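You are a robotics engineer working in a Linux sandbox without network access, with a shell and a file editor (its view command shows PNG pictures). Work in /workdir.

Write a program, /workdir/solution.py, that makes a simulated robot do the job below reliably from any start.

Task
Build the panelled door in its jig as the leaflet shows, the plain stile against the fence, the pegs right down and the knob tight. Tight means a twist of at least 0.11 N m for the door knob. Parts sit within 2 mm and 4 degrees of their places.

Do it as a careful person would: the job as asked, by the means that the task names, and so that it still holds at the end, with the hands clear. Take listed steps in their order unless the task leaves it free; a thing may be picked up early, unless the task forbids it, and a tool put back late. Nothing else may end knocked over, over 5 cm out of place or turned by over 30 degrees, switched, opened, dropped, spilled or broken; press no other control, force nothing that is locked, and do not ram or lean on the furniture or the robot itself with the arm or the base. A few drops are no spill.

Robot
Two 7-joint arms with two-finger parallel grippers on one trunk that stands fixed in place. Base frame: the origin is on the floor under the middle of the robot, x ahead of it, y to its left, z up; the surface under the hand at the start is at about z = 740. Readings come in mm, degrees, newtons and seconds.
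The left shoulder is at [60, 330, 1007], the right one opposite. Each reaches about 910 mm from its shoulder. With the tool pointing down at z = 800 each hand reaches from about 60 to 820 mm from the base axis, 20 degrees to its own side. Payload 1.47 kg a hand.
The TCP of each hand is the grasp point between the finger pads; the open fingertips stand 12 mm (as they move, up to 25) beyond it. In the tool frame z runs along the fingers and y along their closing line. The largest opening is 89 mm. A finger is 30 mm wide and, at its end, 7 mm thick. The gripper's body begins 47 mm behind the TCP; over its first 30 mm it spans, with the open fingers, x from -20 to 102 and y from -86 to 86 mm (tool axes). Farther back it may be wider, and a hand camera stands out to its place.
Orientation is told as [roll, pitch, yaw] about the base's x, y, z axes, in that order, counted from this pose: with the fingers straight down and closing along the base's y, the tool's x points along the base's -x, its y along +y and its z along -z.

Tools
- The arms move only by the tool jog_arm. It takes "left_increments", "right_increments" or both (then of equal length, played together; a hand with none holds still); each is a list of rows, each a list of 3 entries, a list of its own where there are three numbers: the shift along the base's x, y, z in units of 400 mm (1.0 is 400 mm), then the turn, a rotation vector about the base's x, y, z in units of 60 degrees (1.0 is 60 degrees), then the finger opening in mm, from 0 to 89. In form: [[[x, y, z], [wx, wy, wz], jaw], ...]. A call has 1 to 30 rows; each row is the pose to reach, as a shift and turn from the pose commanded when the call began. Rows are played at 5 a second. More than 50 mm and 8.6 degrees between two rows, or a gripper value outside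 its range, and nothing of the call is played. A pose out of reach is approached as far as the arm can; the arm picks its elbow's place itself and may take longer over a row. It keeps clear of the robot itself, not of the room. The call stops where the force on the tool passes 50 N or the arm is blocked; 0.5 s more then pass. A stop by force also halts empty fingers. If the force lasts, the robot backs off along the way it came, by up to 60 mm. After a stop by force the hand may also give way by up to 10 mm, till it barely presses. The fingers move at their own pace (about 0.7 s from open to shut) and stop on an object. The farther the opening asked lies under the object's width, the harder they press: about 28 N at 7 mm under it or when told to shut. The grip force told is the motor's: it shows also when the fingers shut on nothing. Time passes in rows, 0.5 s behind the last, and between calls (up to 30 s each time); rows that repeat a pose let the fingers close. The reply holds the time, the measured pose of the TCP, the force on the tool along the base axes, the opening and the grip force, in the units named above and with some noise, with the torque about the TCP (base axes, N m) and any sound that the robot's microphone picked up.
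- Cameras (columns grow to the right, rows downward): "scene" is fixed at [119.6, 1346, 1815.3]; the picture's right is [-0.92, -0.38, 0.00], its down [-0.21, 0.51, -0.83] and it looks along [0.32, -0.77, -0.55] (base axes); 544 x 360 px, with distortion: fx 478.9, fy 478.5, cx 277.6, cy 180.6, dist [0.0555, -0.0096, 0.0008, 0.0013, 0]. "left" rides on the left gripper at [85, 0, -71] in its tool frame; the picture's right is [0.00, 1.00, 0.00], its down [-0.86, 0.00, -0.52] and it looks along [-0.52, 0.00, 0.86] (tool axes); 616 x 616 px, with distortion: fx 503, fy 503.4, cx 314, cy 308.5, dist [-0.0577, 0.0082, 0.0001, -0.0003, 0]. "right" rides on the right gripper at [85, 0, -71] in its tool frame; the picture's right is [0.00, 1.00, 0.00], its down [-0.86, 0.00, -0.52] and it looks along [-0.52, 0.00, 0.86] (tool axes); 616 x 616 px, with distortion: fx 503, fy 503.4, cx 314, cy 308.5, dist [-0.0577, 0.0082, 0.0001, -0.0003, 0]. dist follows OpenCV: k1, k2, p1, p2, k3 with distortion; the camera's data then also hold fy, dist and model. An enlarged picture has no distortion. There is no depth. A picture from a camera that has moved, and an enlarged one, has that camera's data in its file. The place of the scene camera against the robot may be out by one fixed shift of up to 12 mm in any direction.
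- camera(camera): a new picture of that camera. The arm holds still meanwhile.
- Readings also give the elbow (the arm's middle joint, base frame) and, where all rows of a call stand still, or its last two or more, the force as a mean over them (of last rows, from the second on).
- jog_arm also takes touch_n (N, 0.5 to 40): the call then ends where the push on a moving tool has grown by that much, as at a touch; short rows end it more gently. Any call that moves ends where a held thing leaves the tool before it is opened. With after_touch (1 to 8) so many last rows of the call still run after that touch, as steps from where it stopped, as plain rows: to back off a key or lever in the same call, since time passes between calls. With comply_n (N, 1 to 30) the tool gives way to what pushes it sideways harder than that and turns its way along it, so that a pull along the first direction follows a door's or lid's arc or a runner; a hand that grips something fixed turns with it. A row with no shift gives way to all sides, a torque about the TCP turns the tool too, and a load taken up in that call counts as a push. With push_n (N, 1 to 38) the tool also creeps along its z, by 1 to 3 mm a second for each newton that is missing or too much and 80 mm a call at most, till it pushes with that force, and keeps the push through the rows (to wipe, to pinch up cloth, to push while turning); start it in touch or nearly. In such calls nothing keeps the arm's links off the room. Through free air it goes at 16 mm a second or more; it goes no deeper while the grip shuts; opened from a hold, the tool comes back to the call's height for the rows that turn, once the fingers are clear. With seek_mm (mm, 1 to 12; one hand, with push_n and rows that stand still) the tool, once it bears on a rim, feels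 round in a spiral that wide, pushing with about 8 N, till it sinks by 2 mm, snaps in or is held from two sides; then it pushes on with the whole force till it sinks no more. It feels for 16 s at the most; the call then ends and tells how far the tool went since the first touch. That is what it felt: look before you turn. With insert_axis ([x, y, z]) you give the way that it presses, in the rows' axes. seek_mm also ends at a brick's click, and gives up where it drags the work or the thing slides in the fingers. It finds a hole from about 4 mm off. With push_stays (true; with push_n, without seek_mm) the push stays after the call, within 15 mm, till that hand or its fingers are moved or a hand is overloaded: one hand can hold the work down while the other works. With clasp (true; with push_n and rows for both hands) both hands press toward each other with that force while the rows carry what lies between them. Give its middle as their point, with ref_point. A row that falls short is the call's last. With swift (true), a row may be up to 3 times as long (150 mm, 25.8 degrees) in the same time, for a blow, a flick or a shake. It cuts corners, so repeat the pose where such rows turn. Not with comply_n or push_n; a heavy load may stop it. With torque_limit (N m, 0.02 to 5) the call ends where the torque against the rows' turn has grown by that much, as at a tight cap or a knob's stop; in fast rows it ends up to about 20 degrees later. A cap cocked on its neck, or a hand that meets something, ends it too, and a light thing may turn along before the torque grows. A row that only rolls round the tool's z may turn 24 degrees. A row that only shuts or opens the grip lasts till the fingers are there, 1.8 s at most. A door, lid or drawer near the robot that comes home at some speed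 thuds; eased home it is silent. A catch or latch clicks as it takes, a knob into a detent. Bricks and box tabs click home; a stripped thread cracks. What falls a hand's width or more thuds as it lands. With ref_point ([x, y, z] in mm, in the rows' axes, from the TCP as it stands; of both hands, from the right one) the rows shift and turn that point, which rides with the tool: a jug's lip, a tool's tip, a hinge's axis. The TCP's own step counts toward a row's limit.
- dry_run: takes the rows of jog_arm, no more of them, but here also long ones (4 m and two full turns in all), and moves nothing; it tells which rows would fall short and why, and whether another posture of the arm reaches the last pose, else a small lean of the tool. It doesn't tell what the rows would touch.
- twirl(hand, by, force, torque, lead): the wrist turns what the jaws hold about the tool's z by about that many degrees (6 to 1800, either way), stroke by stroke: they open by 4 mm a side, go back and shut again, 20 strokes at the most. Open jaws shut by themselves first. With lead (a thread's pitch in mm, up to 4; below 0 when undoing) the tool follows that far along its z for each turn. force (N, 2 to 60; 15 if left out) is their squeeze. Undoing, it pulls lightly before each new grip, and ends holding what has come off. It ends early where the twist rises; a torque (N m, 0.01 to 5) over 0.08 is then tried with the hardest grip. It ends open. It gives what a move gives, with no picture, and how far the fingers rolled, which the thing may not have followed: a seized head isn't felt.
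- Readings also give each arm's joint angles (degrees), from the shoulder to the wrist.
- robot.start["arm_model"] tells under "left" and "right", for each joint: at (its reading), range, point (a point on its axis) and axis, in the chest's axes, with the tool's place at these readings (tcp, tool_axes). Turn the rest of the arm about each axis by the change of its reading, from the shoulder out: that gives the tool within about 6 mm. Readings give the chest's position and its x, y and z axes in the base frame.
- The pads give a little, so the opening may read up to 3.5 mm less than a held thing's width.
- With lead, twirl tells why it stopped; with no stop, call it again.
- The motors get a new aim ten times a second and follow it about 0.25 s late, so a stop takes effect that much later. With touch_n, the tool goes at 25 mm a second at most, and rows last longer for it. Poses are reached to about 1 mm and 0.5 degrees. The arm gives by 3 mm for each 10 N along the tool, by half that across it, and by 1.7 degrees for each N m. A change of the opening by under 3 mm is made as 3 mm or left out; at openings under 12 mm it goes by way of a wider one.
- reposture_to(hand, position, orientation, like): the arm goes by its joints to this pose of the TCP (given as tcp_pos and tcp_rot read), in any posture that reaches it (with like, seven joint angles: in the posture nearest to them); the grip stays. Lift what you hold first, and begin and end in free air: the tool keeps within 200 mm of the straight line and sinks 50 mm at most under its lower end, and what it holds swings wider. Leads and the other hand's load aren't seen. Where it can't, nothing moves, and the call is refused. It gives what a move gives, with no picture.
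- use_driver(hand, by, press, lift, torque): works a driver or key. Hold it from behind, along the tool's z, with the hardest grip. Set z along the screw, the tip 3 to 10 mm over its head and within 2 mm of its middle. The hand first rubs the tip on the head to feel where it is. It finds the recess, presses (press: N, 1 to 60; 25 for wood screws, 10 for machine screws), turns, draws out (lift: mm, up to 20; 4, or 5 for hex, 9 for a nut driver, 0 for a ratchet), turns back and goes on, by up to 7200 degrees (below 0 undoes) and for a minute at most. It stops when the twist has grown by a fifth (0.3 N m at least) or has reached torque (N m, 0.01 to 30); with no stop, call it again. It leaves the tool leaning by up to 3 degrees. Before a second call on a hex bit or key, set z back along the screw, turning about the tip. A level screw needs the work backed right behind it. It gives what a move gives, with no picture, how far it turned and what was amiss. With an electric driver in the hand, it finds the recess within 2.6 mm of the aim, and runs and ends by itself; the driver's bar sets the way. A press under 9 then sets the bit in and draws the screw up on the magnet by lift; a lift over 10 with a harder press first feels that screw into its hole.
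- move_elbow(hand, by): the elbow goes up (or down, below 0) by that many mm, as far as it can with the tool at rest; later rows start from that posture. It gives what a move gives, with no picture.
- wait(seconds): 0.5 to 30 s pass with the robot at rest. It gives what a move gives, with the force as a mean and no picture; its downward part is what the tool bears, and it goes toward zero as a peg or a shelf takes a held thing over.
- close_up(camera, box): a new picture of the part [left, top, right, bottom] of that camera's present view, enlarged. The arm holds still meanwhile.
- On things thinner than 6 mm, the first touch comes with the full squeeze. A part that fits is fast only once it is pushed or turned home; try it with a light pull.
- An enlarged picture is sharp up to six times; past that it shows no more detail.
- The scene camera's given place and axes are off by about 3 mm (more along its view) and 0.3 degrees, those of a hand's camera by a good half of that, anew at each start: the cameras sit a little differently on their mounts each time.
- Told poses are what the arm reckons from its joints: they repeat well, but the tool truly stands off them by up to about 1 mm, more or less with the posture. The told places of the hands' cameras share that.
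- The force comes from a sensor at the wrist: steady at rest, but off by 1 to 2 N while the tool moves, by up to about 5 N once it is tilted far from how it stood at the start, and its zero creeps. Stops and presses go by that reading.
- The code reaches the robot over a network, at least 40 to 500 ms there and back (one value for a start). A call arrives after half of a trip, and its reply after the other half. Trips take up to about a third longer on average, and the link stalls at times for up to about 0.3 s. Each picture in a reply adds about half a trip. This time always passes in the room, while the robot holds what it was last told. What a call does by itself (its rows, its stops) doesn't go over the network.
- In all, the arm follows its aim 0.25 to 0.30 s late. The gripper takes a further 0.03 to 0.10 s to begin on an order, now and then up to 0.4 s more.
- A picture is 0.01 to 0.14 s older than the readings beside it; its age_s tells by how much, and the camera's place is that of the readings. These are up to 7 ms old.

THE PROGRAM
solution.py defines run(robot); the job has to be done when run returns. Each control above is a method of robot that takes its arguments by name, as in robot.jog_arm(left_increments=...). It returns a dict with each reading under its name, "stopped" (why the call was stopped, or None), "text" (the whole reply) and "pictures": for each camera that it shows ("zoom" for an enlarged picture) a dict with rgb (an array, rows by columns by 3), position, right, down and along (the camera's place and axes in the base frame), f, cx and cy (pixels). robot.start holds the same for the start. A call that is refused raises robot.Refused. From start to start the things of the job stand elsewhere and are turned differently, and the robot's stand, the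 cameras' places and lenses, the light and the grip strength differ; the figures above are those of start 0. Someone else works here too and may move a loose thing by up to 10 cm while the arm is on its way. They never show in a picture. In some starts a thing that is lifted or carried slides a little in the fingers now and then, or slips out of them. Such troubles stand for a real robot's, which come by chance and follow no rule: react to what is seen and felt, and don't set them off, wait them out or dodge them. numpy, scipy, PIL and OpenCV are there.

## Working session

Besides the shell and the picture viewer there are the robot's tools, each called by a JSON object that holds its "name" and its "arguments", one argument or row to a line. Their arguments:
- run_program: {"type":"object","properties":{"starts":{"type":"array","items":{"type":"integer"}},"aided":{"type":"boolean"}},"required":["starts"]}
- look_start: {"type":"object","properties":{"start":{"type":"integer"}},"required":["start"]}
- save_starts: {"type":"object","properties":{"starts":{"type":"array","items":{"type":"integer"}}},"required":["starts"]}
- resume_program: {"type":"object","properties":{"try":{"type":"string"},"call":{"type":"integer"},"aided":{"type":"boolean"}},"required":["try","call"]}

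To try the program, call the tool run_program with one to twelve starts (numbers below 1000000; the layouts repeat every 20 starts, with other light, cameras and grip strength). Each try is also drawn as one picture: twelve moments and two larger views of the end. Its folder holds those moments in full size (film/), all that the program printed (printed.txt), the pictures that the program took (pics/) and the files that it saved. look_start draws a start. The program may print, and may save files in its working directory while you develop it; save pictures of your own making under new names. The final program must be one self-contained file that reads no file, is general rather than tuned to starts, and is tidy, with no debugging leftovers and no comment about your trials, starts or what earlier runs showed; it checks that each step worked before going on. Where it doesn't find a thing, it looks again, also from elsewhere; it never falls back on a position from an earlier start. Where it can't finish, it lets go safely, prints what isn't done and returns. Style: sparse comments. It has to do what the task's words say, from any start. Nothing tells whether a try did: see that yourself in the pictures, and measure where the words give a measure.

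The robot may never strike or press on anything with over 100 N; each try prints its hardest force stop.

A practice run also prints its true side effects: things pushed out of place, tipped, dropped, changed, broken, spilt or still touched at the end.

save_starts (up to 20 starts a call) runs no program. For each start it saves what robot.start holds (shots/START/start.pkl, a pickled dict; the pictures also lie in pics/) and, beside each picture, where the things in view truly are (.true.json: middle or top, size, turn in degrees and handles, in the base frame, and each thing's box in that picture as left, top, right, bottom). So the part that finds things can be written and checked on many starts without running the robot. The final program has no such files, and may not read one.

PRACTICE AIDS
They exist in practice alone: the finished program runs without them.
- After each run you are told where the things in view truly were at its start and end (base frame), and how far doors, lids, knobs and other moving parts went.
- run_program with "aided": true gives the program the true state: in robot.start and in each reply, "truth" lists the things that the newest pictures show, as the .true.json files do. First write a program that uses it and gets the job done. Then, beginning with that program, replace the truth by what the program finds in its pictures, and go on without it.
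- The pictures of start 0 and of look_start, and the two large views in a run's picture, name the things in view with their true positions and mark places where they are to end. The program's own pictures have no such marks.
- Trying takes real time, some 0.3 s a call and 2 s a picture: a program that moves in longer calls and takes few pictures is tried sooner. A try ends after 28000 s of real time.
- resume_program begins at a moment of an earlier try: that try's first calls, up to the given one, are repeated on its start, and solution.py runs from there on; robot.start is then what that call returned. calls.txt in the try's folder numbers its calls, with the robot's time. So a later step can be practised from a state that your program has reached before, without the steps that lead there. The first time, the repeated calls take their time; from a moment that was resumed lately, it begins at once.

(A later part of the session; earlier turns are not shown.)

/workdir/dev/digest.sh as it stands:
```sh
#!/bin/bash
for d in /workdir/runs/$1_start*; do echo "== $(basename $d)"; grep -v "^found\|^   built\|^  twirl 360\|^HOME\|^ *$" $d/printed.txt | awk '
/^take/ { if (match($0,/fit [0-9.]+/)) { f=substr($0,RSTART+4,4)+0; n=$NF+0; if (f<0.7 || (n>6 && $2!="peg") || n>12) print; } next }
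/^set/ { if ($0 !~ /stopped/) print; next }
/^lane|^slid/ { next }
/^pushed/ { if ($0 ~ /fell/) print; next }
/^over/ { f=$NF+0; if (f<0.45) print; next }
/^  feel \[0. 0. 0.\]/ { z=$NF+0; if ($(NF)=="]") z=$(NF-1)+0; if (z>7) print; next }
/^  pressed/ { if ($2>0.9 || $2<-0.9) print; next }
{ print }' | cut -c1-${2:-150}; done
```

{"name": "run_program", "arguments": {
  "starts": [7,8,9,10,11,12,13]
}}

```text
start 7: the program ran to its end; ended at 850 s after 345 calls; force stops 0; side effects: none; picture: runs/022_start7/film.png
truly, at the start (base frame, mm): plain stile middle [496.0, 276.0, 749.0], turned 0.0 degrees; knob stile middle [619.0, -176.0, 755.0], turned -1.0 degrees; muntin middle [515.0, -370.0, 749.0], turned 4.0 degrees; door rail middle [512.0, 338.0, 749.0], turned 91.0 degrees; door panel middle [584.0, 447.0, 748.0], turned 25.0 degrees; door rail middle [625.0, -455.0, 749.0], turned 80.0 degrees; door panel middle [610.0, -251.0, 748.0], turned -3.0 degrees; walnut peg middle [463.0, 410.0, 760.0], turned -88.0 degrees; walnut peg middle [380.0, 420.0, 764.0], turned -90.0 degrees; walnut peg middle [380.0, 380.0, 764.0], turned -90.0 degrees; walnut peg middle [380.0, 340.0, 764.0], turned -90.0 degrees; door knob middle [390.0, -195.0, 754.0], turned 139.0 degrees
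truly, at the end (base frame, mm): plain stile middle [585.0, 50.0, 761.0], turned -90.0 degrees; knob stile middle [391.0, 52.0, 767.0], turned 90.0 degrees; muntin middle [505.0, 51.0, 761.0], turned 90.0 degrees; door rail middle [504.0, -60.0, 761.0], turned -90.0 degrees; door panel middle [466.0, 51.0, 760.0], turned -90.0 degrees; door rail middle [505.0, 161.0, 761.0], turned 90.0 degrees; door panel middle [544.0, 51.0, 760.0], turned 90.0 degrees; door knob middle [390.0, -195.0, 754.0], turned 139.0 degrees
tilt 1.5)
TROUBLE there is no way to take the plain stile
pass on plain stile (585.0, 52.1, 751.3 | yaw -90.2, tilt 1.5)
TROUBLE there is no way to take the plain stile
pass on plain stile (585.0, 52.1, 751.3 | yaw -90.2, tilt 1.5)
TROUBLE there is no way to take the plain stile
Not finished: the plain stile does not go in. Not done: plain stile, rail, rail, knob stile, peg, peg, peg, peg, knob.

start 8: the program ran to its end; ended at 928 s after 331 calls; force stops 0; side effects: none; picture: runs/022_start8/film.png
truly, at the start (base frame, mm): plain stile middle [528.0, 200.0, 749.0], turned 172.0 degrees; knob stile middle [393.0, -207.0, 755.0], turned 178.0 degrees; muntin middle [368.0, -501.0, 749.0], turned 156.0 degrees; door rail middle [501.0, 278.0, 749.0], turned 88.0 degrees; door panel middle [474.0, 414.0, 748.0], turned -36.0 degrees; door rail middle [503.0, -280.0, 749.0], turned -94.0 degrees; door panel middle [499.0, -355.0, 748.0], turned 0.0 degrees; walnut peg middle [313.0, 454.0, 760.0], turned 109.0 degrees; walnut peg middle [330.0, 370.0, 764.0], turned -90.0 degrees; walnut peg middle [330.0, 330.0, 764.0], turned -90.0 degrees; walnut peg middle [330.0, 290.0, 764.0], turned -90.0 degrees; door knob middle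 [365.0, -365.0, 754.0], turned 123.0 degrees; leaflet middle [775.0, 47.0, 873.0], turned -90.0 degrees
truly, at the end (base frame, mm): plain stile middle [535.0, -1.0, 761.0], turned -90.0 degrees; knob stile middle [375.0, -1.0, 767.0], turned 90.0 degrees; muntin middle [455.0, -1.0, 761.0], turned -90.0 degrees; door rail middle [455.0, 109.0, 761.0], turned 90.0 degrees; door panel middle [494.0, -1.0, 760.0], turned -90.0 degrees; door rail middle [455.0, -111.0, 761.0], turned -90.0 degrees; door panel middle [416.0, -1.0, 760.0], turned 90.0 degrees; walnut peg middle [530.0, -110.0, 772.0], turned 56.0 degrees; walnut peg middle [530.0, 108.0, 772.0], turned -123.0 degrees; walnut peg middle [381.0, 108.0, 772.0], turned -124.0 degrees; walnut peg middle [381.0, -110.0, 772.0], turned -147.0 degrees; door knob middle [373.0, -1.0, 784.0], turned -176.0 degrees
 built rail [ 0.4 -0.6  0.2] 1.00
   built rail [ 0.  -0.8 -0. ] 1.00
   built knob stile [-0.5 -0.9  0.4] 0.99
square [-0.5 -0.9  0.4  0.9]
pushed knob stile right 0.2 [-0.6 -0.7  0.7] stopped in
   built plain stile [0.4 1.4 0. ] 0.67
   built rail [ 0.5 -0.9  0.1] 0.99
   built rail [-0.3 -0.9  0. ] 1.00
   built knob stile [ 0.6 -1.   0.1] 0.98
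square [ 0.6 -1.   0.1  1. ]
The door is built.

start 9: the program ran to its end; ended at 473 s after 243 calls; force stops 0; side effects: none; picture: runs/022_start9/film.png
truly, at the start (base frame, mm): plain stile middle [547.0, 265.0, 749.0], turned 1.0 degrees; knob stile middle [527.0, -168.0, 755.0], turned -2.0 degrees; muntin middle [542.0, -384.0, 749.0], turned 6.0 degrees; door rail middle [635.0, 335.0, 749.0], turned 90.0 degrees; door panel middle [774.0, 467.0, 748.0], turned 126.0 degrees; door rail middle [622.0, -233.0, 749.0], turned -88.0 degrees; door panel middle [652.0, -310.0, 748.0], turned 0.0 degrees; walnut peg middle [548.0, 531.0, 760.0], turned -114.0 degrees; walnut peg middle [480.0, 420.0, 764.0], turned -90.0 degrees; walnut peg middle [480.0, 380.0, 764.0], turned -90.0 degrees; walnut peg middle [480.0, 340.0, 764.0], turned -90.0 degrees; door knob middle [508.0, -302.0, 754.0], turned 8.0 degrees
truly, at the end (base frame, mm): plain stile middle [685.0, 50.0, 761.0], turned -90.0 degrees; knob stile middle [525.0, 50.0, 767.0], turned 90.0 degrees; muntin middle [605.0, 50.0, 761.0], turned 90.0 degrees; door rail middle [605.0, 160.0, 761.0], turned 90.0 degrees; door panel middle [567.0, 49.0, 760.0], turned 90.0 degrees; door rail middle [605.0, -60.0, 761.0], turned -90.0 degrees; door panel middle [645.0, 50.0, 760.0], turned 90.0 degrees; walnut peg middle [548.0, 531.0, 760.0], turned -114.0 degrees; walnut peg middle [630.0, 218.0, 751.0], turned 172.0 degrees; walnut peg middle [480.0, 380.0, 764.0], turned -90.0 degrees; walnut peg middle [680.0, -59.0, 772.0], turned -120.0 degrees; door knob middle [508.0, -302.0, 754.0], turned 8.0 degrees
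e the peg
TROUBLE there is no way to take the peg
TROUBLE there is no way to take the peg
TROUBLE there is no way to take the peg
TROUBLE there is no way to take the peg
TROUBLE there is no way to take the peg
TROUBLE there is no way to take the peg
TROUBLE there is no way to take the peg
TROUBLE there is no way to take the peg
Not finished: the peg does not go in. Not done: peg, peg, peg, knob.

start 10: the program ran to its end; ended at 847 s after 297 calls; force stops 0; side effects: none; picture: runs/022_start10/film.png
truly, at the start (base frame, mm): plain stile middle [660.0, 153.0, 749.0], turned 3.0 degrees; knob stile middle [614.0, -248.0, 755.0], turned 1.0 degrees; muntin middle [595.0, -545.0, 749.0], turned 142.0 degrees; door rail middle [669.0, 230.0, 749.0], turned 93.0 degrees; door panel middle [659.0, 378.0, 748.0], turned -70.0 degrees; door rail middle [679.0, -324.0, 749.0], turned -82.0 degrees; door panel middle [695.0, -408.0, 748.0], turned -3.0 degrees; walnut peg middle [542.0, 391.0, 760.0], turned -160.0 degrees; walnut peg middle [530.0, 320.0, 764.0], turned -90.0 degrees; walnut peg middle [530.0, 280.0, 764.0], turned -90.0 degrees; walnut peg middle [516.0, 207.0, 760.0], turned 46.0 degrees; door knob middle [516.0, -324.0, 754.0], turned -70.0 degrees
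truly, at the end (base frame, mm): plain stile middle [735.0, -50.0, 761.0], turned -90.0 degrees; knob stile middle [575.0, -50.0, 767.0], turned 90.0 degrees; muntin middle [655.0, -50.0, 761.0], turned -90.0 degrees; door rail middle [655.0, 60.0, 761.0], turned 90.0 degrees; door panel middle [694.0, -50.0, 760.0], turned -90.0 degrees; door rail middle [655.0, -160.0, 761.0], turned -90.0 degrees; door panel middle [617.0, -50.0, 760.0], turned 90.0 degrees; walnut peg middle [730.0, 59.0, 772.0], turned 169.0 degrees; walnut peg middle [580.0, 59.0, 772.0], turned -124.0 degrees; door knob middle [573.0, -50.0, 784.0], turned -39.0 degrees
built rail [0.3 0.5 0.3] 0.99
   built rail [-0.2 -0.4  0.5] 1.00
   built knob stile [-1.9 -0.8  0.8] 0.97
square [-1.9 -0.8  0.8  0.8]
pushed knob stile right -0.9 [ 0.3 -0.1  0.1] stopped in
   built plain stile [-0.   1.6 -0. ] 0.61
   built rail [ 0.3  0.4 -0.1] 1.00
   built rail [-0.  -0.4 -0. ] 1.00
   built knob stile [-0.1 -0.3 -0.1] 0.94
square [-0.1 -0.3 -0.1  0.4]
The door is built.

start 11: the program ran to its end; ended at 723 s after 291 calls; force stops 0; side effects: none; picture: runs/022_start11/film.png
truly, at the start (base frame, mm): plain stile middle [597.0, 270.0, 749.0], turned 2.0 degrees; knob stile middle [604.0, -156.0, 755.0], turned 1.0 degrees; muntin middle [604.0, -420.0, 749.0], turned 87.0 degrees; door rail middle [657.0, 343.0, 749.0], turned 91.0 degrees; door panel middle [692.0, 457.0, 748.0], turned 151.0 degrees; door rail middle [572.0, -249.0, 749.0], turned -95.0 degrees; door panel middle [790.0, -305.0, 748.0], turned -178.0 degrees; walnut peg middle [565.0, 510.0, 760.0], turned 6.0 degrees; walnut peg middle [480.0, 420.0, 764.0], turned -90.0 degrees; walnut peg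 middle [480.0, 380.0, 764.0], turned -90.0 degrees; walnut peg middle [480.0, 340.0, 764.0], turned -90.0 degrees; door knob middle [439.0, -287.0, 754.0], turned 74.0 degrees
truly, at the end (base frame, mm): plain stile middle [685.0, 49.0, 761.0], turned -90.0 degrees; knob stile middle [526.0, 49.0, 767.0], turned 90.0 degrees; muntin middle [605.0, 49.0, 761.0], turned 90.0 degrees; door rail middle [605.0, 159.0, 761.0], turned 90.0 degrees; door panel middle [644.0, 49.0, 760.0], turned 90.0 degrees; door rail middle [605.0, -61.0, 761.0], turned -90.0 degrees; door panel middle [566.0, 49.0, 760.0], turned -90.0 degrees; walnut peg middle [680.0, 158.0, 772.0], turned -124.0 degrees; walnut peg middle [530.0, 158.0, 772.0], turned -124.0 degrees; door knob middle [524.0, 49.0, 784.0], turned 106.0 degrees
lt rail [ 1.3 -0.8 -0.1] 1.00
   built rail [ 0.4 -0.8  0.2] 1.00
   built knob stile [-0.9 -1.2  0.5] 1.00
square [-0.9 -1.2  0.5  1.2]
pushed knob stile right -0.6 [-1.2 -0.8 -0.1] stopped in
   built plain stile [-0.1  1.3 -0. ] 0.65
   built rail [ 1.5 -0.6 -0.1] 1.00
   built rail [ 0.5 -0.7 -0. ] 1.00
   built knob stile [ 0.4 -0.4 -0.1] 1.00
square [ 0.4 -0.4 -0.1  0.7]
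The door is built.

start 12: the program ran to its end; ended at 570 s after 295 calls; force stops 0; side effects: none; picture: runs/022_start12/film.png
truly, at the start (base frame, mm): plain stile middle [541.0, 310.0, 749.0], turned -3.0 degrees; knob stile middle [559.0, -130.0, 755.0], turned -162.0 degrees; muntin middle [638.0, -381.0, 749.0], turned 41.0 degrees; door rail middle [632.0, 380.0, 749.0], turned -87.0 degrees; door panel middle [644.0, 549.0, 748.0], turned 43.0 degrees; door rail middle [382.0, 69.0, 749.0], turned 177.0 degrees; door panel middle [597.0, -255.0, 748.0], turned -3.0 degrees; walnut peg middle [602.0, 426.0, 760.0], turned 158.0 degrees; walnut peg middle [430.0, 470.0, 764.0], turned -90.0 degrees; walnut peg middle [430.0, 430.0, 764.0], turned -90.0 degrees; walnut peg middle [430.0, 390.0, 764.0], turned -90.0 degrees; door knob middle [422.0, -255.0, 754.0], turned -119.0 degrees
truly, at the end (base frame, mm): plain stile middle [635.0, 101.0, 761.0], turned -90.0 degrees; knob stile middle [475.0, 100.0, 767.0], turned 90.0 degrees; muntin middle [555.0, 100.0, 761.0], turned 90.0 degrees; door rail middle [555.0, 211.0, 761.0], turned 90.0 degrees; door panel middle [516.0, 100.0, 760.0], turned -90.0 degrees; door rail middle [555.0, -10.0, 761.0], turned -90.0 degrees; door panel middle [595.0, 100.0, 760.0], turned 90.0 degrees; walnut peg middle [595.0, 18.0, 772.0], turned -119.0 degrees; walnut peg middle [430.0, 430.0, 764.0], turned -90.0 degrees; door knob middle [422.0, -255.0, 754.0], turned -119.0 degrees
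 peg
TROUBLE there is no way to take the peg
TROUBLE there is no way to take the peg
TROUBLE there is no way to take the peg
TROUBLE there is no way to take the peg
TROUBLE there is no way to take the peg
TROUBLE there is no way to take the peg
TROUBLE there is no way to take the peg
TROUBLE there is no way to take the peg
Not finished: the peg does not go in. Not done: peg, peg, peg, peg, knob.

start 13: the program ran to its end; ended at 297 s after 126 calls; force stops 0; side effects: none; picture: runs/022_start13/film.png
truly, at the start (base frame, mm): plain stile middle [525.0, 260.0, 749.0], turned 9.0 degrees; knob stile middle [655.0, -154.0, 755.0], turned -1.0 degrees; muntin middle [629.0, -458.0, 749.0], turned 122.0 degrees; door rail middle [575.0, 349.0, 749.0], turned 91.0 degrees; door panel middle [659.0, 444.0, 748.0], turned 3.0 degrees; door rail middle [604.0, -221.0, 749.0], turned -91.0 degrees; door panel middle [548.0, -311.0, 748.0], turned -5.0 degrees; walnut peg middle [430.0, 460.0, 764.0], turned -90.0 degrees; walnut peg middle [430.0, 420.0, 764.0], turned -90.0 degrees; walnut peg middle [430.0, 380.0, 764.0], turned -90.0 degrees; walnut peg middle [430.0, 340.0, 764.0], turned -90.0 degrees; door knob middle [405.0, -192.0, 754.0], turned 83.0 degrees
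truly, at the end (base frame, mm): plain stile middle [635.0, 50.0, 761.0], turned -90.0 degrees; knob stile middle [655.0, -154.0, 755.0], turned -1.0 degrees; muntin middle [629.0, -458.0, 749.0], turned 122.0 degrees; door rail middle [555.0, 160.0, 761.0], turned 90.0 degrees; door rail middle [591.0, -194.0, 749.0], turned -91.0 degrees; door panel middle [548.0, -311.0, 748.0], turned -5.0 degrees; door knob middle [405.0, -192.0, 754.0], turned 83.0 degrees
(592.5, -194.5, 740.0 | yaw 178.8, tilt 0.0)
TROUBLE there is no way to take the rail
pass on rail (592.5, -194.5, 740.0 | yaw 178.8, tilt 0.0)
TROUBLE there is no way to take the rail
pass on rail (592.5, -194.5, 740.0 | yaw 178.8, tilt 0.0)
TROUBLE there is no way to take the rail
Not finished: the rail does not go in. Not done: rail, panel, muntin, panel, knob stile, peg, peg, peg, peg, knob.
```

```bash
cd /workdir; grep -v "^found" runs/022_start7/printed.txt | cut -c1-170 | grep -v "^ *$" | head -120
```

```text
take plain stile (496.1, 277.6, 740.0 | yaw 0.1, tilt 0.0) left fit 1.00 [-0.3 -1.4 -0. ] (0.0, 0.0, 26.9 | yaw 180.0, tilt 0.0) 48 1.5
set plain stile stopped in r [ 0.4  0.2 -0.3] [ 0.3 -0.1  0.2]
lane plain stile [-44.4  -1.4   0.3] 0.0
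take plain stile (540.3, 50.6, 752.0 | yaw -89.8, tilt 0.0) right fit 1.00 [ 0.5 -2.8  0. ] (0.0, 0.0, 26.9 | yaw -0.0, tilt 0.0) 48 0.1
slid plain stile -55.8 [-0.7 -0.3  2. ]
pushed plain stile right -0.1 [-1.2  0.4 -0.5] stopped in
HOME plain stile [ 0.3 -0.6  0.1]
take rail (623.1, -455.2, 740.0 | yaw -9.7, tilt 0.0) right fit 0.97 [ 1.5 -0.1 -0. ] (0.0, 0.0, 26.5 | yaw 180.0, tilt 0.0) 52 0.3
set rail stopped in r [0.6 0.4 0.2] [-0.2 -0.2  0.4]
   built plain stile [ 0.2 -0.5  0.1] 0.71
lane rail [-32.1   2.6  -0.2] 110.0
take rail (473.0, 164.6, 752.0 | yaw -0.2, tilt 0.0) right fit 0.94 [ 0.4 -1.5  0. ] (0.0, 0.0, 26.5 | yaw -0.0, tilt 0.0) 52 0.1
slid rail -97.8 [-7.3 -4.   5.4]
   built plain stile [0.2 0.2 0. ] 0.67
HOME rail [0.2 0.4 0. ]
take rail (511.7, 340.0, 740.0 | yaw 0.9, tilt 0.0) left fit 0.94 [-0.2 -1.7 -0. ] (32.0, 0.0, 26.5 | yaw 180.0, tilt 0.0) 52 1.1
set rail stopped in r [ 0.2 -0.3  0.1] [ 0.2 -0.1  0.4]
   built plain stile [0.1 0.5 0. ] 0.66
   built rail [0.3 0.4 0. ] 0.98
lane rail [-32.5   0.8  -0.1] -110.0
take rail (472.5, -57.5, 752.0 | yaw 179.9, tilt 0.0) left fit 0.93 [-0.5 -0.8 -0. ] (0.0, 0.0, 26.5 | yaw -0.0, tilt 0.0) 52 0.1
slid rail -97.0 [-5.4  1.4  4.8]
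   built plain stile [ 0.2 -0.5  0.1] 0.64
   built rail [ 0.3 -0.2 -0.1] 0.97
HOME rail [ 1.  -0.2  0. ]
take panel (606.7, -251.5, 740.0 | yaw 176.5, tilt 0.0) right fit 1.00 [ 2.  0. -0.] (0.0, 0.0, 23.3 | yaw -0.0, tilt 0.0) 70 0.3
set panel stopped in r [ 0.4  0.8 -0.2] [0.1 0.4 0.9]
   built plain stile [ 0.2 -0.5  0.1] 0.67
   built rail [ 0.3 -0.2 -0.1] 0.97
   built rail [ 1.2 -0.5  0.1] 1.00
lane panel [-162.9    3.9    0.3] 0.0
take panel (380.9, 56.1, 752.0 | yaw -89.8, tilt 0.0) right fit 1.00 [-0.2 -2.7 -0. ] (0.0, 0.0, 23.3 | yaw -0.0, tilt 0.0) 70 0.1
slid panel -160.1 [0.1 0.2 0. ]
pushed panel right -0.9 [-1.6  0.4 -0.1] stopped in
   built plain stile [ 0.5 -0.4  0. ] 0.68
   built rail [ 0.3  0.1 -0.1] 0.97
   built rail [ 1.1 -0.5  0.1] 1.00
HOME panel [ 0.  -0.2 -0. ]
take muntin (513.5, -370.5, 740.0 | yaw 4.2, tilt 0.0) right fit 1.00 [ 0.7 -0.2 -0. ] (0.0, 0.0, 27.2 | yaw 180.0, tilt 0.0) 44 0.3
set muntin stopped in r [-0.3  0.4 -0.4] [ 0.4 -0.3  0.5]
   built plain stile [ 0.5 -0.2  0. ] 0.68
   built rail [ 0.2  0.3 -0.1] 0.98
   built rail [ 1.  -0.3  0.1] 1.00
lane muntin [-112.2    3.5    0.2] 0.0
take muntin (393.2, 55.5, 752.0 | yaw 90.1, tilt 0.0) left fit 1.00 [-1.5 -1.2 -0. ] (0.0, 0.0, 27.2 | yaw -0.0, tilt 0.0) 44 0.1
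slid muntin -150.1 [ 0.3 -0.3  2.3]
pushed muntin left -0.2 [ 0.  -0.1  0. ] None
   built plain stile [ 0.5 -0.2  0. ] 0.68
   built rail [ 0.2  0.4 -0.1] 0.97
   built rail [ 0.9 -0.1 -0.1] 0.99
HOME muntin [ 0.  -0.1 -0. ]
take panel (581.8, 447.1, 740.0 | yaw 25.2, tilt 0.0) left fit 0.85 [ 2.1  0.7 -0. ] (0.0, 0.0, 23.3 | yaw 180.0, tilt 0.0) 70 0.3
set panel stopped in r [0.5 0.  0.4] [0.4 0.1 0.7]
   built plain stile [ 0.5 -0.3  0. ] 0.70
   built rail [ 0.2  0.3 -0.1] 0.97
   built rail [ 1.  -0.2 -0.1] 1.00
lane panel [-83.8   1.3   0.1] 0.0
take panel (382.1, 53.3, 752.0 | yaw -89.9, tilt 0.0) right fit 1.00 [-0.5 -2.3 -0. ] (0.0, 0.0, 23.3 | yaw -0.0, tilt 0.0) 70 0.1
  caught -180.3 -180.4 [-6.1 -1.9  4.3] 0.51
slid panel -168.6 [-2.5 -0.2  5.6]
pushed panel right 0.5 [ 0.   0.2 -0.1] None
elbow right 90 [58.6, -52.1, -55.4, 122.3, -40.7, 93.0, -15.6] [36.4, -33.8, -46.7, 124.5, -24.4, 81.1, -31.0] [0.2 0.6 0.3] None
   built plain stile [ 0.5 -0.2  0. ] 0.67
   built rail [0.4 0.  0. ] 0.96
   built rail [ 2.1 -0.1 -0.1] 0.67
HOME panel [-0.5 -0.2 -0. ]
take knob stile (621.3, -176.8, 740.0 | yaw -1.2, tilt 0.0) right fit 1.00 [-3.9  0.9  0. ] (0.0, 0.0, 26.9 | yaw 180.0, tilt 0.0) 48 0.4
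set knob stile stopped in r [0.1 0.5 0.1] [ 0.1  0.2 -0.8]
   built plain stile [ 0.6 -0.4  0. ] 0.59
   built rail [ 0.5 -0.4  0. ] 0.96
   built rail [ 2.3 -0.3 -0.1] 0.68
lane knob stile [-33.7   3.2   0.3] 0.0
take knob stile (390.8, 55.8, 752.0 | yaw 90.2, tilt 0.0) right fit 1.00 [-0.2 -3.1  0. ] (0.0, 0.0, 26.9 | yaw 180.0, tilt 0.0) 48 0.4
TROUBLE the knob stile is not where it was
lane knob stile [-33.9  -0.3   0.2] 0.0
pushed knob stile right 19.1 [-0.8  0.  -0.2] stopped in
   built plain stile [ 0.5 -0.3  0. ] 0.67
   built rail [ 0.4 -0.1  0.2] 0.96
   built rail [1.1 0.  0.2] 0.99
lane knob stile [-19.2   3.5   0.1] 0.0
pushed knob stile left 20.0 [-0.3  0.1  0.2] stopped in
   built plain stile [ 0.5 -0.2  0. ] 0.67
   built rail [0.2 0.1 0.1] 0.97
   built rail [1.1 0.1 0.1] 1.00
lane knob stile [-19.3   3.7   0.2] 0.0
pushed knob stile left 20.2 [-0.4  0.   0.3] stopped in
   built plain stile [ 0.5 -0.4  0. ] 0.69
   built rail [ 0.3 -0.1  0.1] 0.97
   built rail [1.1 0.  0.1] 0.98
lane knob stile [-19.2   3.6   0.2] 0.0
pushed knob stile left 20.0 [-0.4  0.   0.2] stopped in
   built plain stile [ 0.5 -0.2  0. ] 0.71
   built rail [0.3 0.1 0.1] 0.97
   built rail [1.1 0.2 0.1] 0.99
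lane knob stile [-19.3   3.8   0.2] 0.0
pushed knob stile left 20.2 [-0.5 -0.2  0.2] stopped in
   built plain stile [ 0.5 -0.2  0. ] 0.70
   built rail [0.2 0.1 0.1] 0.96
   built rail [1.  0.2 0.1] 0.98
lane knob stile [-19.3   3.8   0.2] 0.0
pushed knob stile left 20.5 [-0.9 -0.1  0.4] stopped in
   built plain stile [ 0.4 -0.1  0. ] 0.70
   built rail [0.2 0.3 0.1] 0.97
   built rail [0.9 0.2 0. ] 0.98
lane knob stile [-19.4   4.    0.2] 0.0
pushed knob stile left 20.5 [-0.7 -0.2  0.6] stopped in
   built plain stile [ 0.5 -0.1  0. ] 0.68
   built rail [0.3 0.2 0.1] 0.98
   built rail [1.  0.3 0.1] 0.98
lane knob stile [-19.3   3.9   0.1] 0.0
pushed knob stile left 20.1 [-0.8  0.2  0.1] stopped in
   built plain stile [ 0.5 -0.2  0. ] 0.68
   built rail [0.2 0.1 0.1] 0.98
   built rail [1.  0.1 0.1] 0.98
lane knob stile [-19.3   3.7   0.1] 0.0
pushed knob stile left 20.0 [-0.5 -0.2  0.4] stopped in
   built plain stile [ 0.5 -0.1  0. ] 0.72
   built rail [0.3 0.3 0.1] 0.97
   built rail [0.9 0.3 0.1] 0.98
lane knob stile [-19.4   3.9   0.1] 0.0
```

View /workdir/runs/022_start7/film.png

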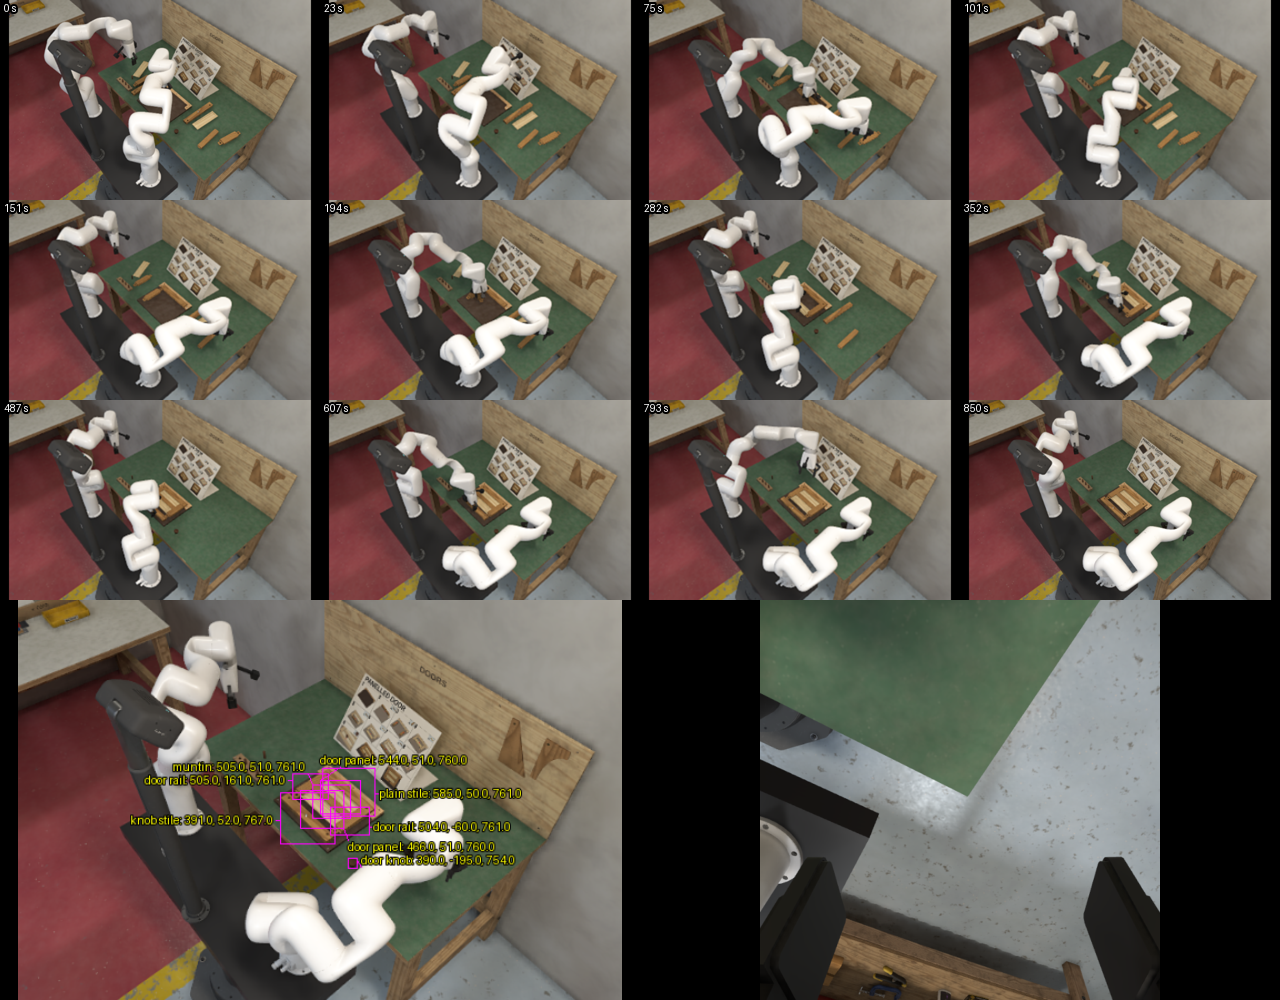

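```bash
cd /workdir; grep -v "^found" runs/022_start7/printed.txt | cut -c1-170 | grep -v "^ *$" | sed -n 121,175p; ls runs/022_start7/pics | tr '\n' ' ' | tail -c 1200
```

```text
pushed knob stile left 20.3 [-0.5 -0.1  0.4] stopped in
   built plain stile [ 0.4 -0.1  0.1] 0.66
   built rail [0.2 0.3 0.1] 0.96
   built rail [0.8 0.2 0.1] 0.99
lane knob stile [-19.5   3.9   0.1] 0.0
pushed knob stile left 20.0 [-0.5  0.   0.2] stopped in
   built plain stile [ 0.4  0.1 -0. ] 0.71
   built rail [0.2 0.3 0.1] 0.98
   built rail [0.9 0.3 0.1] 0.99
take knob stile (405.2, 55.3, 751.8 | yaw 90.1, tilt 1.7) right fit 0.99 [ 0.  -1.9  0.4] (0.0, 0.0, 30.9 | yaw 180.0, tilt 0.0) 42 3.7
set knob stile stopped in r [ 0.4 -0.4  0.5] [ 0.2 -0.2 -0.2]
   built plain stile [-0.3  0.4 -0.1] 0.69
   built rail [-0.6  0.4  0.1] 0.97
   built rail [-0.3  0.3  0.1] 0.99
pass on plain stile (585.0, 52.1, 751.3 | yaw -90.2, tilt 1.5)
TROUBLE there is no way to take the plain stile
pass on plain stile (585.0, 52.1, 751.3 | yaw -90.2, tilt 1.5)
TROUBLE there is no way to take the plain stile
pass on plain stile (585.0, 52.1, 751.3 | yaw -90.2, tilt 1.5)
TROUBLE there is no way to take the plain stile
pass on plain stile (585.0, 52.1, 751.3 | yaw -90.2, tilt 1.5)
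TROUBLE there is no way to take the plain stile
pass on plain stile (585.0, 52.1, 751.3 | yaw -90.2, tilt 1.5)
TROUBLE there is no way to take the plain stile
pass on plain stile (585.0, 52.1, 751.3 | yaw -90.2, tilt 1.5)
TROUBLE there is no way to take the plain stile
pass on plain stile (585.0, 52.1, 751.3 | yaw -90.2, tilt 1.5)
TROUBLE there is no way to take the plain stile
pass on plain stile (585.0, 52.1, 751.3 | yaw -90.2, tilt 1.5)
TROUBLE there is no way to take the plain stile
pass on plain stile (585.0, 52.1, 751.3 | yaw -90.2, tilt 1.5)
TROUBLE there is no way to take the plain stile
pass on plain stile (585.0, 52.1, 751.3 | yaw -90.2, tilt 1.5)
TROUBLE there is no way to take the plain stile
pass on plain stile (585.0, 52.1, 751.3 | yaw -90.2, tilt 1.5)
TROUBLE there is no way to take the plain stile
Not finished: the plain stile does not go in. Not done: plain stile, rail, rail, knob stile, peg, peg, peg, peg, knob.
25_right.png 029_right.json 029_right.png 032_left.json 032_left.png 043_left.json 043_left.png 047_right.json 047_right.png 066_left.json 066_left.png 070_right.json 070_right.png 082_left.json 082_left.png 087_right.json 087_right.png 100_left.json 100_left.png 104_left.json 104_left.png 114_left.json 114_left.png 118_left.json 118_left.png 129_left.json 129_left.png 133_right.json 133_right.png 143_left.json 143_left.png 147_right.json 147_right.png 165_left.json 165_left.png 168_right.json 168_right.png 179_left.json 179_left.png 181_left.json 181_left.png 198_left.json 198_left.png 201_left.json 201_left.png 211_left.json 211_left.png 215_right.json 215_right.png 235_left.json 235_left.png 239_right.json 239_right.png 249_left.json 249_left.png 252_right.json 252_right.png 257_right.json 257_right.png 259_right.json 259_right.png 267_left.json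 267_left.png 276_left.json 276_left.png 284_left.json 284_left.png 293_left.json 293_left.png 301_left.json 301_left.png 310_left.json 310_left.png 318_left.json 318_left.png 327_left.json 327_left.png 335_left.json 335_left.png 344_left.json 344_left.png 352_left.json 352_left.png 356_right.json 356_right.png 365_left.json 365_left.png 
```

```bash
cd /workdir; dev/digest.sh 022 170 | awk '/== 022_start7/{skip=1} /== 022_start8/{skip=0} !skip' | uniq | awk '!(/no way/ && seen[$0]++>0) && !(/pass on/ && seen[$0]++>0)' | head -150
```

```text
== 022_start10
elbow left 98 [60.3, -54.3, -55.5, 122.2, -42.2, 94.5, -14.1] [35.0, -33.0, -46.0, 124.6, -23.4, 80.6, -31.8] [ 0.4 -0.2 -0.2] None
elbow right 87 [57.8, -51.4, -55.3, 122.3, -39.9, 92.5, -16.2] [35.1, -32.9, -46.1, 124.4, -23.3, 80.7, -32.0] [0.3 0.4 0.2] None
SHORT left [-5.  47.   7.7] [-0.  -0.   3.1] [175.3, -80.6, -89.1, 80.5, -89.9, 84.7, 49.4] 
go left fell short (571.3, -108.2, 851.7 | yaw 153.1, tilt 12.0) (576.3, -155.2, 844.0 | yaw 150.0, tilt 12.0) [175.3, -80.6, -89.1, 80.5, -89.9, 84.7, 49.4]
SHORT left [  1.    0.8 -87.1] [-0.1  0.2  0.1] [175.4, -76.6, -91.7, 79.9, -85.4, 82.7, 48.8] , 1.0]]
  stud [-0.  -1.8 -0. ] 0.56
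  twirl 315.0 the twist at the wrist rose to the torque asked for [ 0.4 -0.1 37. ]
  knob 0.9
square [-1.9 -0.8  0.8  0.8]
square [-0.1 -0.3 -0.1  0.4]
The door is built.
== 022_start11
elbow right 89 [58.2, -52.4, -55.1, 122.7, -40.8, 92.7, -15.7] [35.8, -33.8, -46.3, 124.6, -24.2, 80.8, -31.4] [0.1 0.  0.8] None
elbow left 104 [61.7, -55.9, -55.5, 122.0, -43.3, 95.8, -12.7] [36.6, -33.9, -46.9, 124.5, -24.4, 81.2, -30.7] [ 0.1 -0.6 -0.1] None
  feel [0. 0. 0.] [ 0.   0.2 15.4]
  twist [-0.1 -0.6 15.9]
  stud [ 0.  -0.8 -0. ] 0.79
  twirl 1.0 the twist at the wrist rose to the torque asked for [-1.3 -0.  36.6]
  knob 0.1
square [-0.9 -1.2  0.5  1.2]
square [ 0.4 -0.4 -0.1  0.7]
The door is built.
== 022_start12
take plain stile (540.9, 309.2, 740.0 | yaw -2.7, tilt 0.0) left fit 0.66 [-0.1 -3.4  0. ] (0.0, 0.0, 26.9 | yaw 180.0, tilt 0.0) 48 0.4
TROUBLE the plain stile is not where it was
  caught -174.5 -174.0 [-7.6  2.   5.4] 0.58
  caught -174.4 -174.1 [-7.7  1.6  5.6] -0.46
  caught -176.0 -175.7 [-7.3  1.   6.8] 0.02
  caught -174.9 -174.8 [-6.7 -0.2  6. ] 0.40
  caught -175.5 -174.5 [-6.8  1.5  8.3] 0.33
  caught -168.5 -166.4 [-2.6 -0.2  5.7] -0.02
  caught -161.9 -159.6 [-2.  -0.2  4.5] 0.06
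TROUBLE the muntin does not slide in
TROUBLE the peg is no longer between the fingers
TROUBLE there is no way to take the peg
Not finished: the peg does not go in. Not done: peg, peg, peg, peg, knob.
== 022_start13
TROUBLE the plain stile was in the way of the fingers
elbow left 97 [-119.8, 54.1, 124.4, 122.0, -41.8, 94.5, -14.5] [-144.6, 33.2, 133.7, 124.4, -23.5, 80.8, -31.9] [ 0.3 -0.4  0.1] None
TROUBLE the rail is no longer between the fingers
pass on rail (592.5, -194.5, 740.0 | yaw 178.8, tilt 0.0)
TROUBLE there is no way to take the rail
Not finished: the rail does not go in. Not done: rail, panel, muntin, panel, knob stile, peg, peg, peg, peg, knob.
== 022_start8
elbow left 102 [152.9, -59.2, -89.3, 83.7, -32.8, 94.4, -90.0] [159.4, -35.7, -115.9, 85.5, -6.9, 86.4, -107.7] [0.7 1.2 0.3] None
elbow left 145 [106.4, 70.6, -84.5, 96.3, 71.1, 83.2, 11.7] [90.5, 38.9, -48.6, 99.9, 34.1, 57.5, 28.7] [-0.  -0.2  0.5] None
elbow left 100 [60.8, -54.7, -55.7, 121.9, -42.3, 94.9, -13.9] [35.8, -33.4, -46.6, 124.3, -23.7, 81.0, -31.7] [ 0.1 -0.1  0.2] None
TROUBLE the panel is no longer between the fingers
  stud [ 0.   0.7 -0. ] 0.92
  twirl 1.0 the twist at the wrist rose to the torque asked for [-0.2  0.7 37.4]
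  knob 0.2
square [-0.5 -0.9  0.4  0.9]
square [ 0.6 -1.   0.1  1. ]
The door is built.
== 022_start9
SHORT left [-4.   7.9 -0.7] [0.  0.2 0.4] [175.5, -81.2, -92.6, 64.7, -86.9, 81.2, 30.8] , 1.0]]
go left fell short (670.0, -48.3, 842.2 | yaw 150.4, tilt 11.8) (674.0, -56.2, 842.9 | yaw 150.0, tilt 12.0) [175.5, -81.2, -92.6, 64.7, -86.9, 81.2, 30.8]
SHORT left [  0.9   1.4 -86.9] [-0.1 -0.   0.3] [175.5, -80.1, -92.1, 64.3, -86.1, 82.1, 30.7] 
TROUBLE the peg is no longer between the fingers
Not finished: the peg does not go in. Not done: peg, peg, peg, knob.
```

```bash
cd /workdir; for s in 9 12 13; do echo == $s; grep -n -B6 -A6 "no longer between" runs/022_start$s/printed.txt | cut -c1-160; ls runs/022_start$s/pics/*.png | tail -4; done; grep -B4 -A8 "in the way" runs/022_start13/printed.txt | cut -c1-160
```

```text
== 9
91-go left fell short (670.0, -48.3, 842.2 | yaw 150.4, tilt 11.8) (674.0, -56.2, 842.9 | yaw 150.0, tilt 12.0) [175.5, -81.2, -92.6, 64.7, -86.9, 81.2, 30.8]
92-SHORT left [  0.9   1.4 -86.9] [-0.1 -0.   0.3] [175.5, -80.1, -92.1, 64.3, -86.1, 82.1, 30.7] 
93-over peg stile [1.  0.1 0. ] 0.92 held [ 0.   0.  -0.1] 0.4 1.00
94-  feel [0. 0. 0.] [ 0.3 -0.4  0.2]
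95-  pressed -0.1
96-take peg (481.6, 419.0, 744.0 | yaw 0.0, tilt 0.0) left fit 0.88 [-1.   1.4  0. ] (0.0, 0.0, 50.0 | yaw 75.0, tilt 0.0) 22 5.0
97:TROUBLE the peg is no longer between the fingers
98-found peg (627.5, 197.2, 745.0 | yaw 75.5, tilt 90.0) 0.69
99-TROUBLE there is no way to take the peg
100-TROUBLE there is no way to take the peg
101-TROUBLE there is no way to take the peg
102-TROUBLE there is no way to take the peg
103-TROUBLE there is no way to take the peg
runs/022_start9/pics/230_left.png
runs/022_start9/pics/239_left.png
runs/022_start9/pics/249_left.png
runs/022_start9/pics/251_left.png
== 12
104-pushed knob stile left -0.1 [-1.   0.   0.5] stopped in
105-   built plain stile [ 0.1  0.9 -0. ] 0.87
106-   built rail [0.  0.9 0. ] 1.00
107-   built rail [-0.2  0.1 -0. ] 0.99
108-HOME knob stile [0.2 0.2 0. ]
109-take peg (430.4, 469.4, 744.0 | yaw -0.0, tilt 0.0) left fit 0.94 [-0.1  1.2 -0. ] (0.0, 0.0, 50.0 | yaw 90.0, tilt 0.0) 22 5.1
110:TROUBLE the peg is no longer between the fingers
111-found peg (617.6, 13.6, 768.6 | yaw 170.2, tilt 90.0) 0.65
112-TROUBLE there is no way to take the peg
113-TROUBLE there is no way to take the peg
114-TROUBLE there is no way to take the peg
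115-TROUBLE there is no way to take the peg
116-TROUBLE there is no way to take the peg
runs/022_start12/pics/293_left.png
runs/022_start12/pics/295_left.png
runs/022_start12/pics/305_left.png
runs/022_start12/pics/307_left.png
== 13
30-take rail (524.5, 160.0, 752.0 | yaw 0.0, tilt 0.0) left fit 0.92 [-0.8  1.  -0. ] (0.0, 0.0, 26.5 | yaw 180.0, tilt 0.0) 52 0.1
31-slid rail -97.5 [-8.9  0.7  6.6]
32-   built plain stile [-0.  -0.1 -0. ] 0.94
33-HOME rail [ 0.5 -0.8  0. ]
34-elbow left 97 [-119.8, 54.1, 124.4, 122.0, -41.8, 94.5, -14.5] [-144.6, 33.2, 133.7, 124.4, -23.5, 80.8, -31.9] [ 0.3 -0.4  0.1] None
35-take rail (605.4, -222.4, 740.0 | yaw 178.5, tilt 0.0) right fit 0.96 [-1.1  1.1  0. ] (0.0, 0.0, 26.5 | yaw -0.0, tilt 0.0) 52 0.2
36:TROUBLE the rail is no longer between the fingers
37-found rail (592.5, -194.5, 740.0 | yaw 178.8, tilt 0.0) 0.90
38-found knob (403.6, -190.2, 740.0 | yaw 0.0, tilt 0.0) 0.50
39-pass on rail (592.5, -194.5, 740.0 | yaw 178.8, tilt 0.0)
40-TROUBLE there is no way to take the rail
41-pass on rail (592.5, -194.5, 740.0 | yaw 178.8, tilt 0.0)
42-TROUBLE there is no way to take the rail
runs/022_start13/pics/104_left.png
runs/022_start13/pics/108_right.png
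runs/022_start13/pics/120_right.png
runs/022_start13/pics/122_right.png
found knob (405.7, -192.4, 740.0 | yaw 0.0, tilt 0.0) 0.63
take plain stile (524.6, 259.8, 740.0 | yaw 9.2, tilt 0.0) left fit 1.00 [ 0.7 -0.9  0. ] (0.0, 0.0, 26.9 | yaw 180.0, tilt 0.0) 48 0.4
set plain stile stopped in r [0.5 0.  0. ] [-0.4  0.5 -0.2]
lane plain stile [-41.8  -0.4  -0.4] 0.0
TROUBLE the plain stile was in the way of the fingers
found plain stile (534.0, 83.5, 752.0 | yaw -91.8, tilt 0.0) 0.87
take plain stile (534.0, 83.5, 752.0 | yaw -91.8, tilt 0.0) left fit 1.00 [-0.7  0.5  0. ] (0.0, 0.0, 26.9 | yaw 180.0, tilt 0.0) 48 0.1
set plain stile stopped in r [ 0.  -0.8  0. ] [-0.8 -0.2  0. ]
lane plain stile [-43.8  -1.9  -0. ] 0.0
take plain stile (591.3, 46.8, 752.0 | yaw -90.0, tilt 0.0) right fit 1.00 [ 0.8 -0.6  0. ] (0.0, 0.0, 26.9 | yaw -0.0, tilt 0.0) 48 0.1
slid plain stile -56.3 [-0.4  0.   2.5]
pushed plain stile right 0.1 [-0.8  0.5  0.9] stopped in
HOME plain stile [ 0.1 -0.1 -0. ]
```

```bash
cd /workdir; cat dev/mont.py; python dev/mont.py 3 616 runs/022_start9/pics/249_left.png runs/022_start12/pics/305_left.png runs/022_start13/pics/120_right.png runs/022_start9/pics/251_left.png runs/022_start12/pics/307_left.png runs/022_start13/pics/122_right.png
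```

```text
import sys,cv2,numpy as np,glob,os
# mont.py cols size files...
cols=int(sys.argv[1]); sz=int(sys.argv[2]); fs=sys.argv[3:]
I=[]
for f in fs:
    im=cv2.imread(f); h,w=im.shape[:2]; k=sz/max(h,w)
    im=cv2.resize(im,(int(w*k),int(h*k)),interpolation=cv2.INTER_AREA if k<1 else cv2.INTER_CUBIC)
    if os.environ.get('FLIP'): im=im[::-1,::-1].copy()
    im=np.pad(im,((0,sz-im.shape[0]),(0,sz-im.shape[1]),(0,0)))
    cv2.putText(im,os.path.basename(f)[:-4],(3,14),0,0.45,(0,255,255),1); I.append(im)
while len(I)%cols: I.append(np.zeros_like(I[0]))
cv2.imwrite('/workdir/tmp/a.png',np.vstack([np.hstack(I[i:i+cols]) for i in range(0,len(I),cols)]))
```

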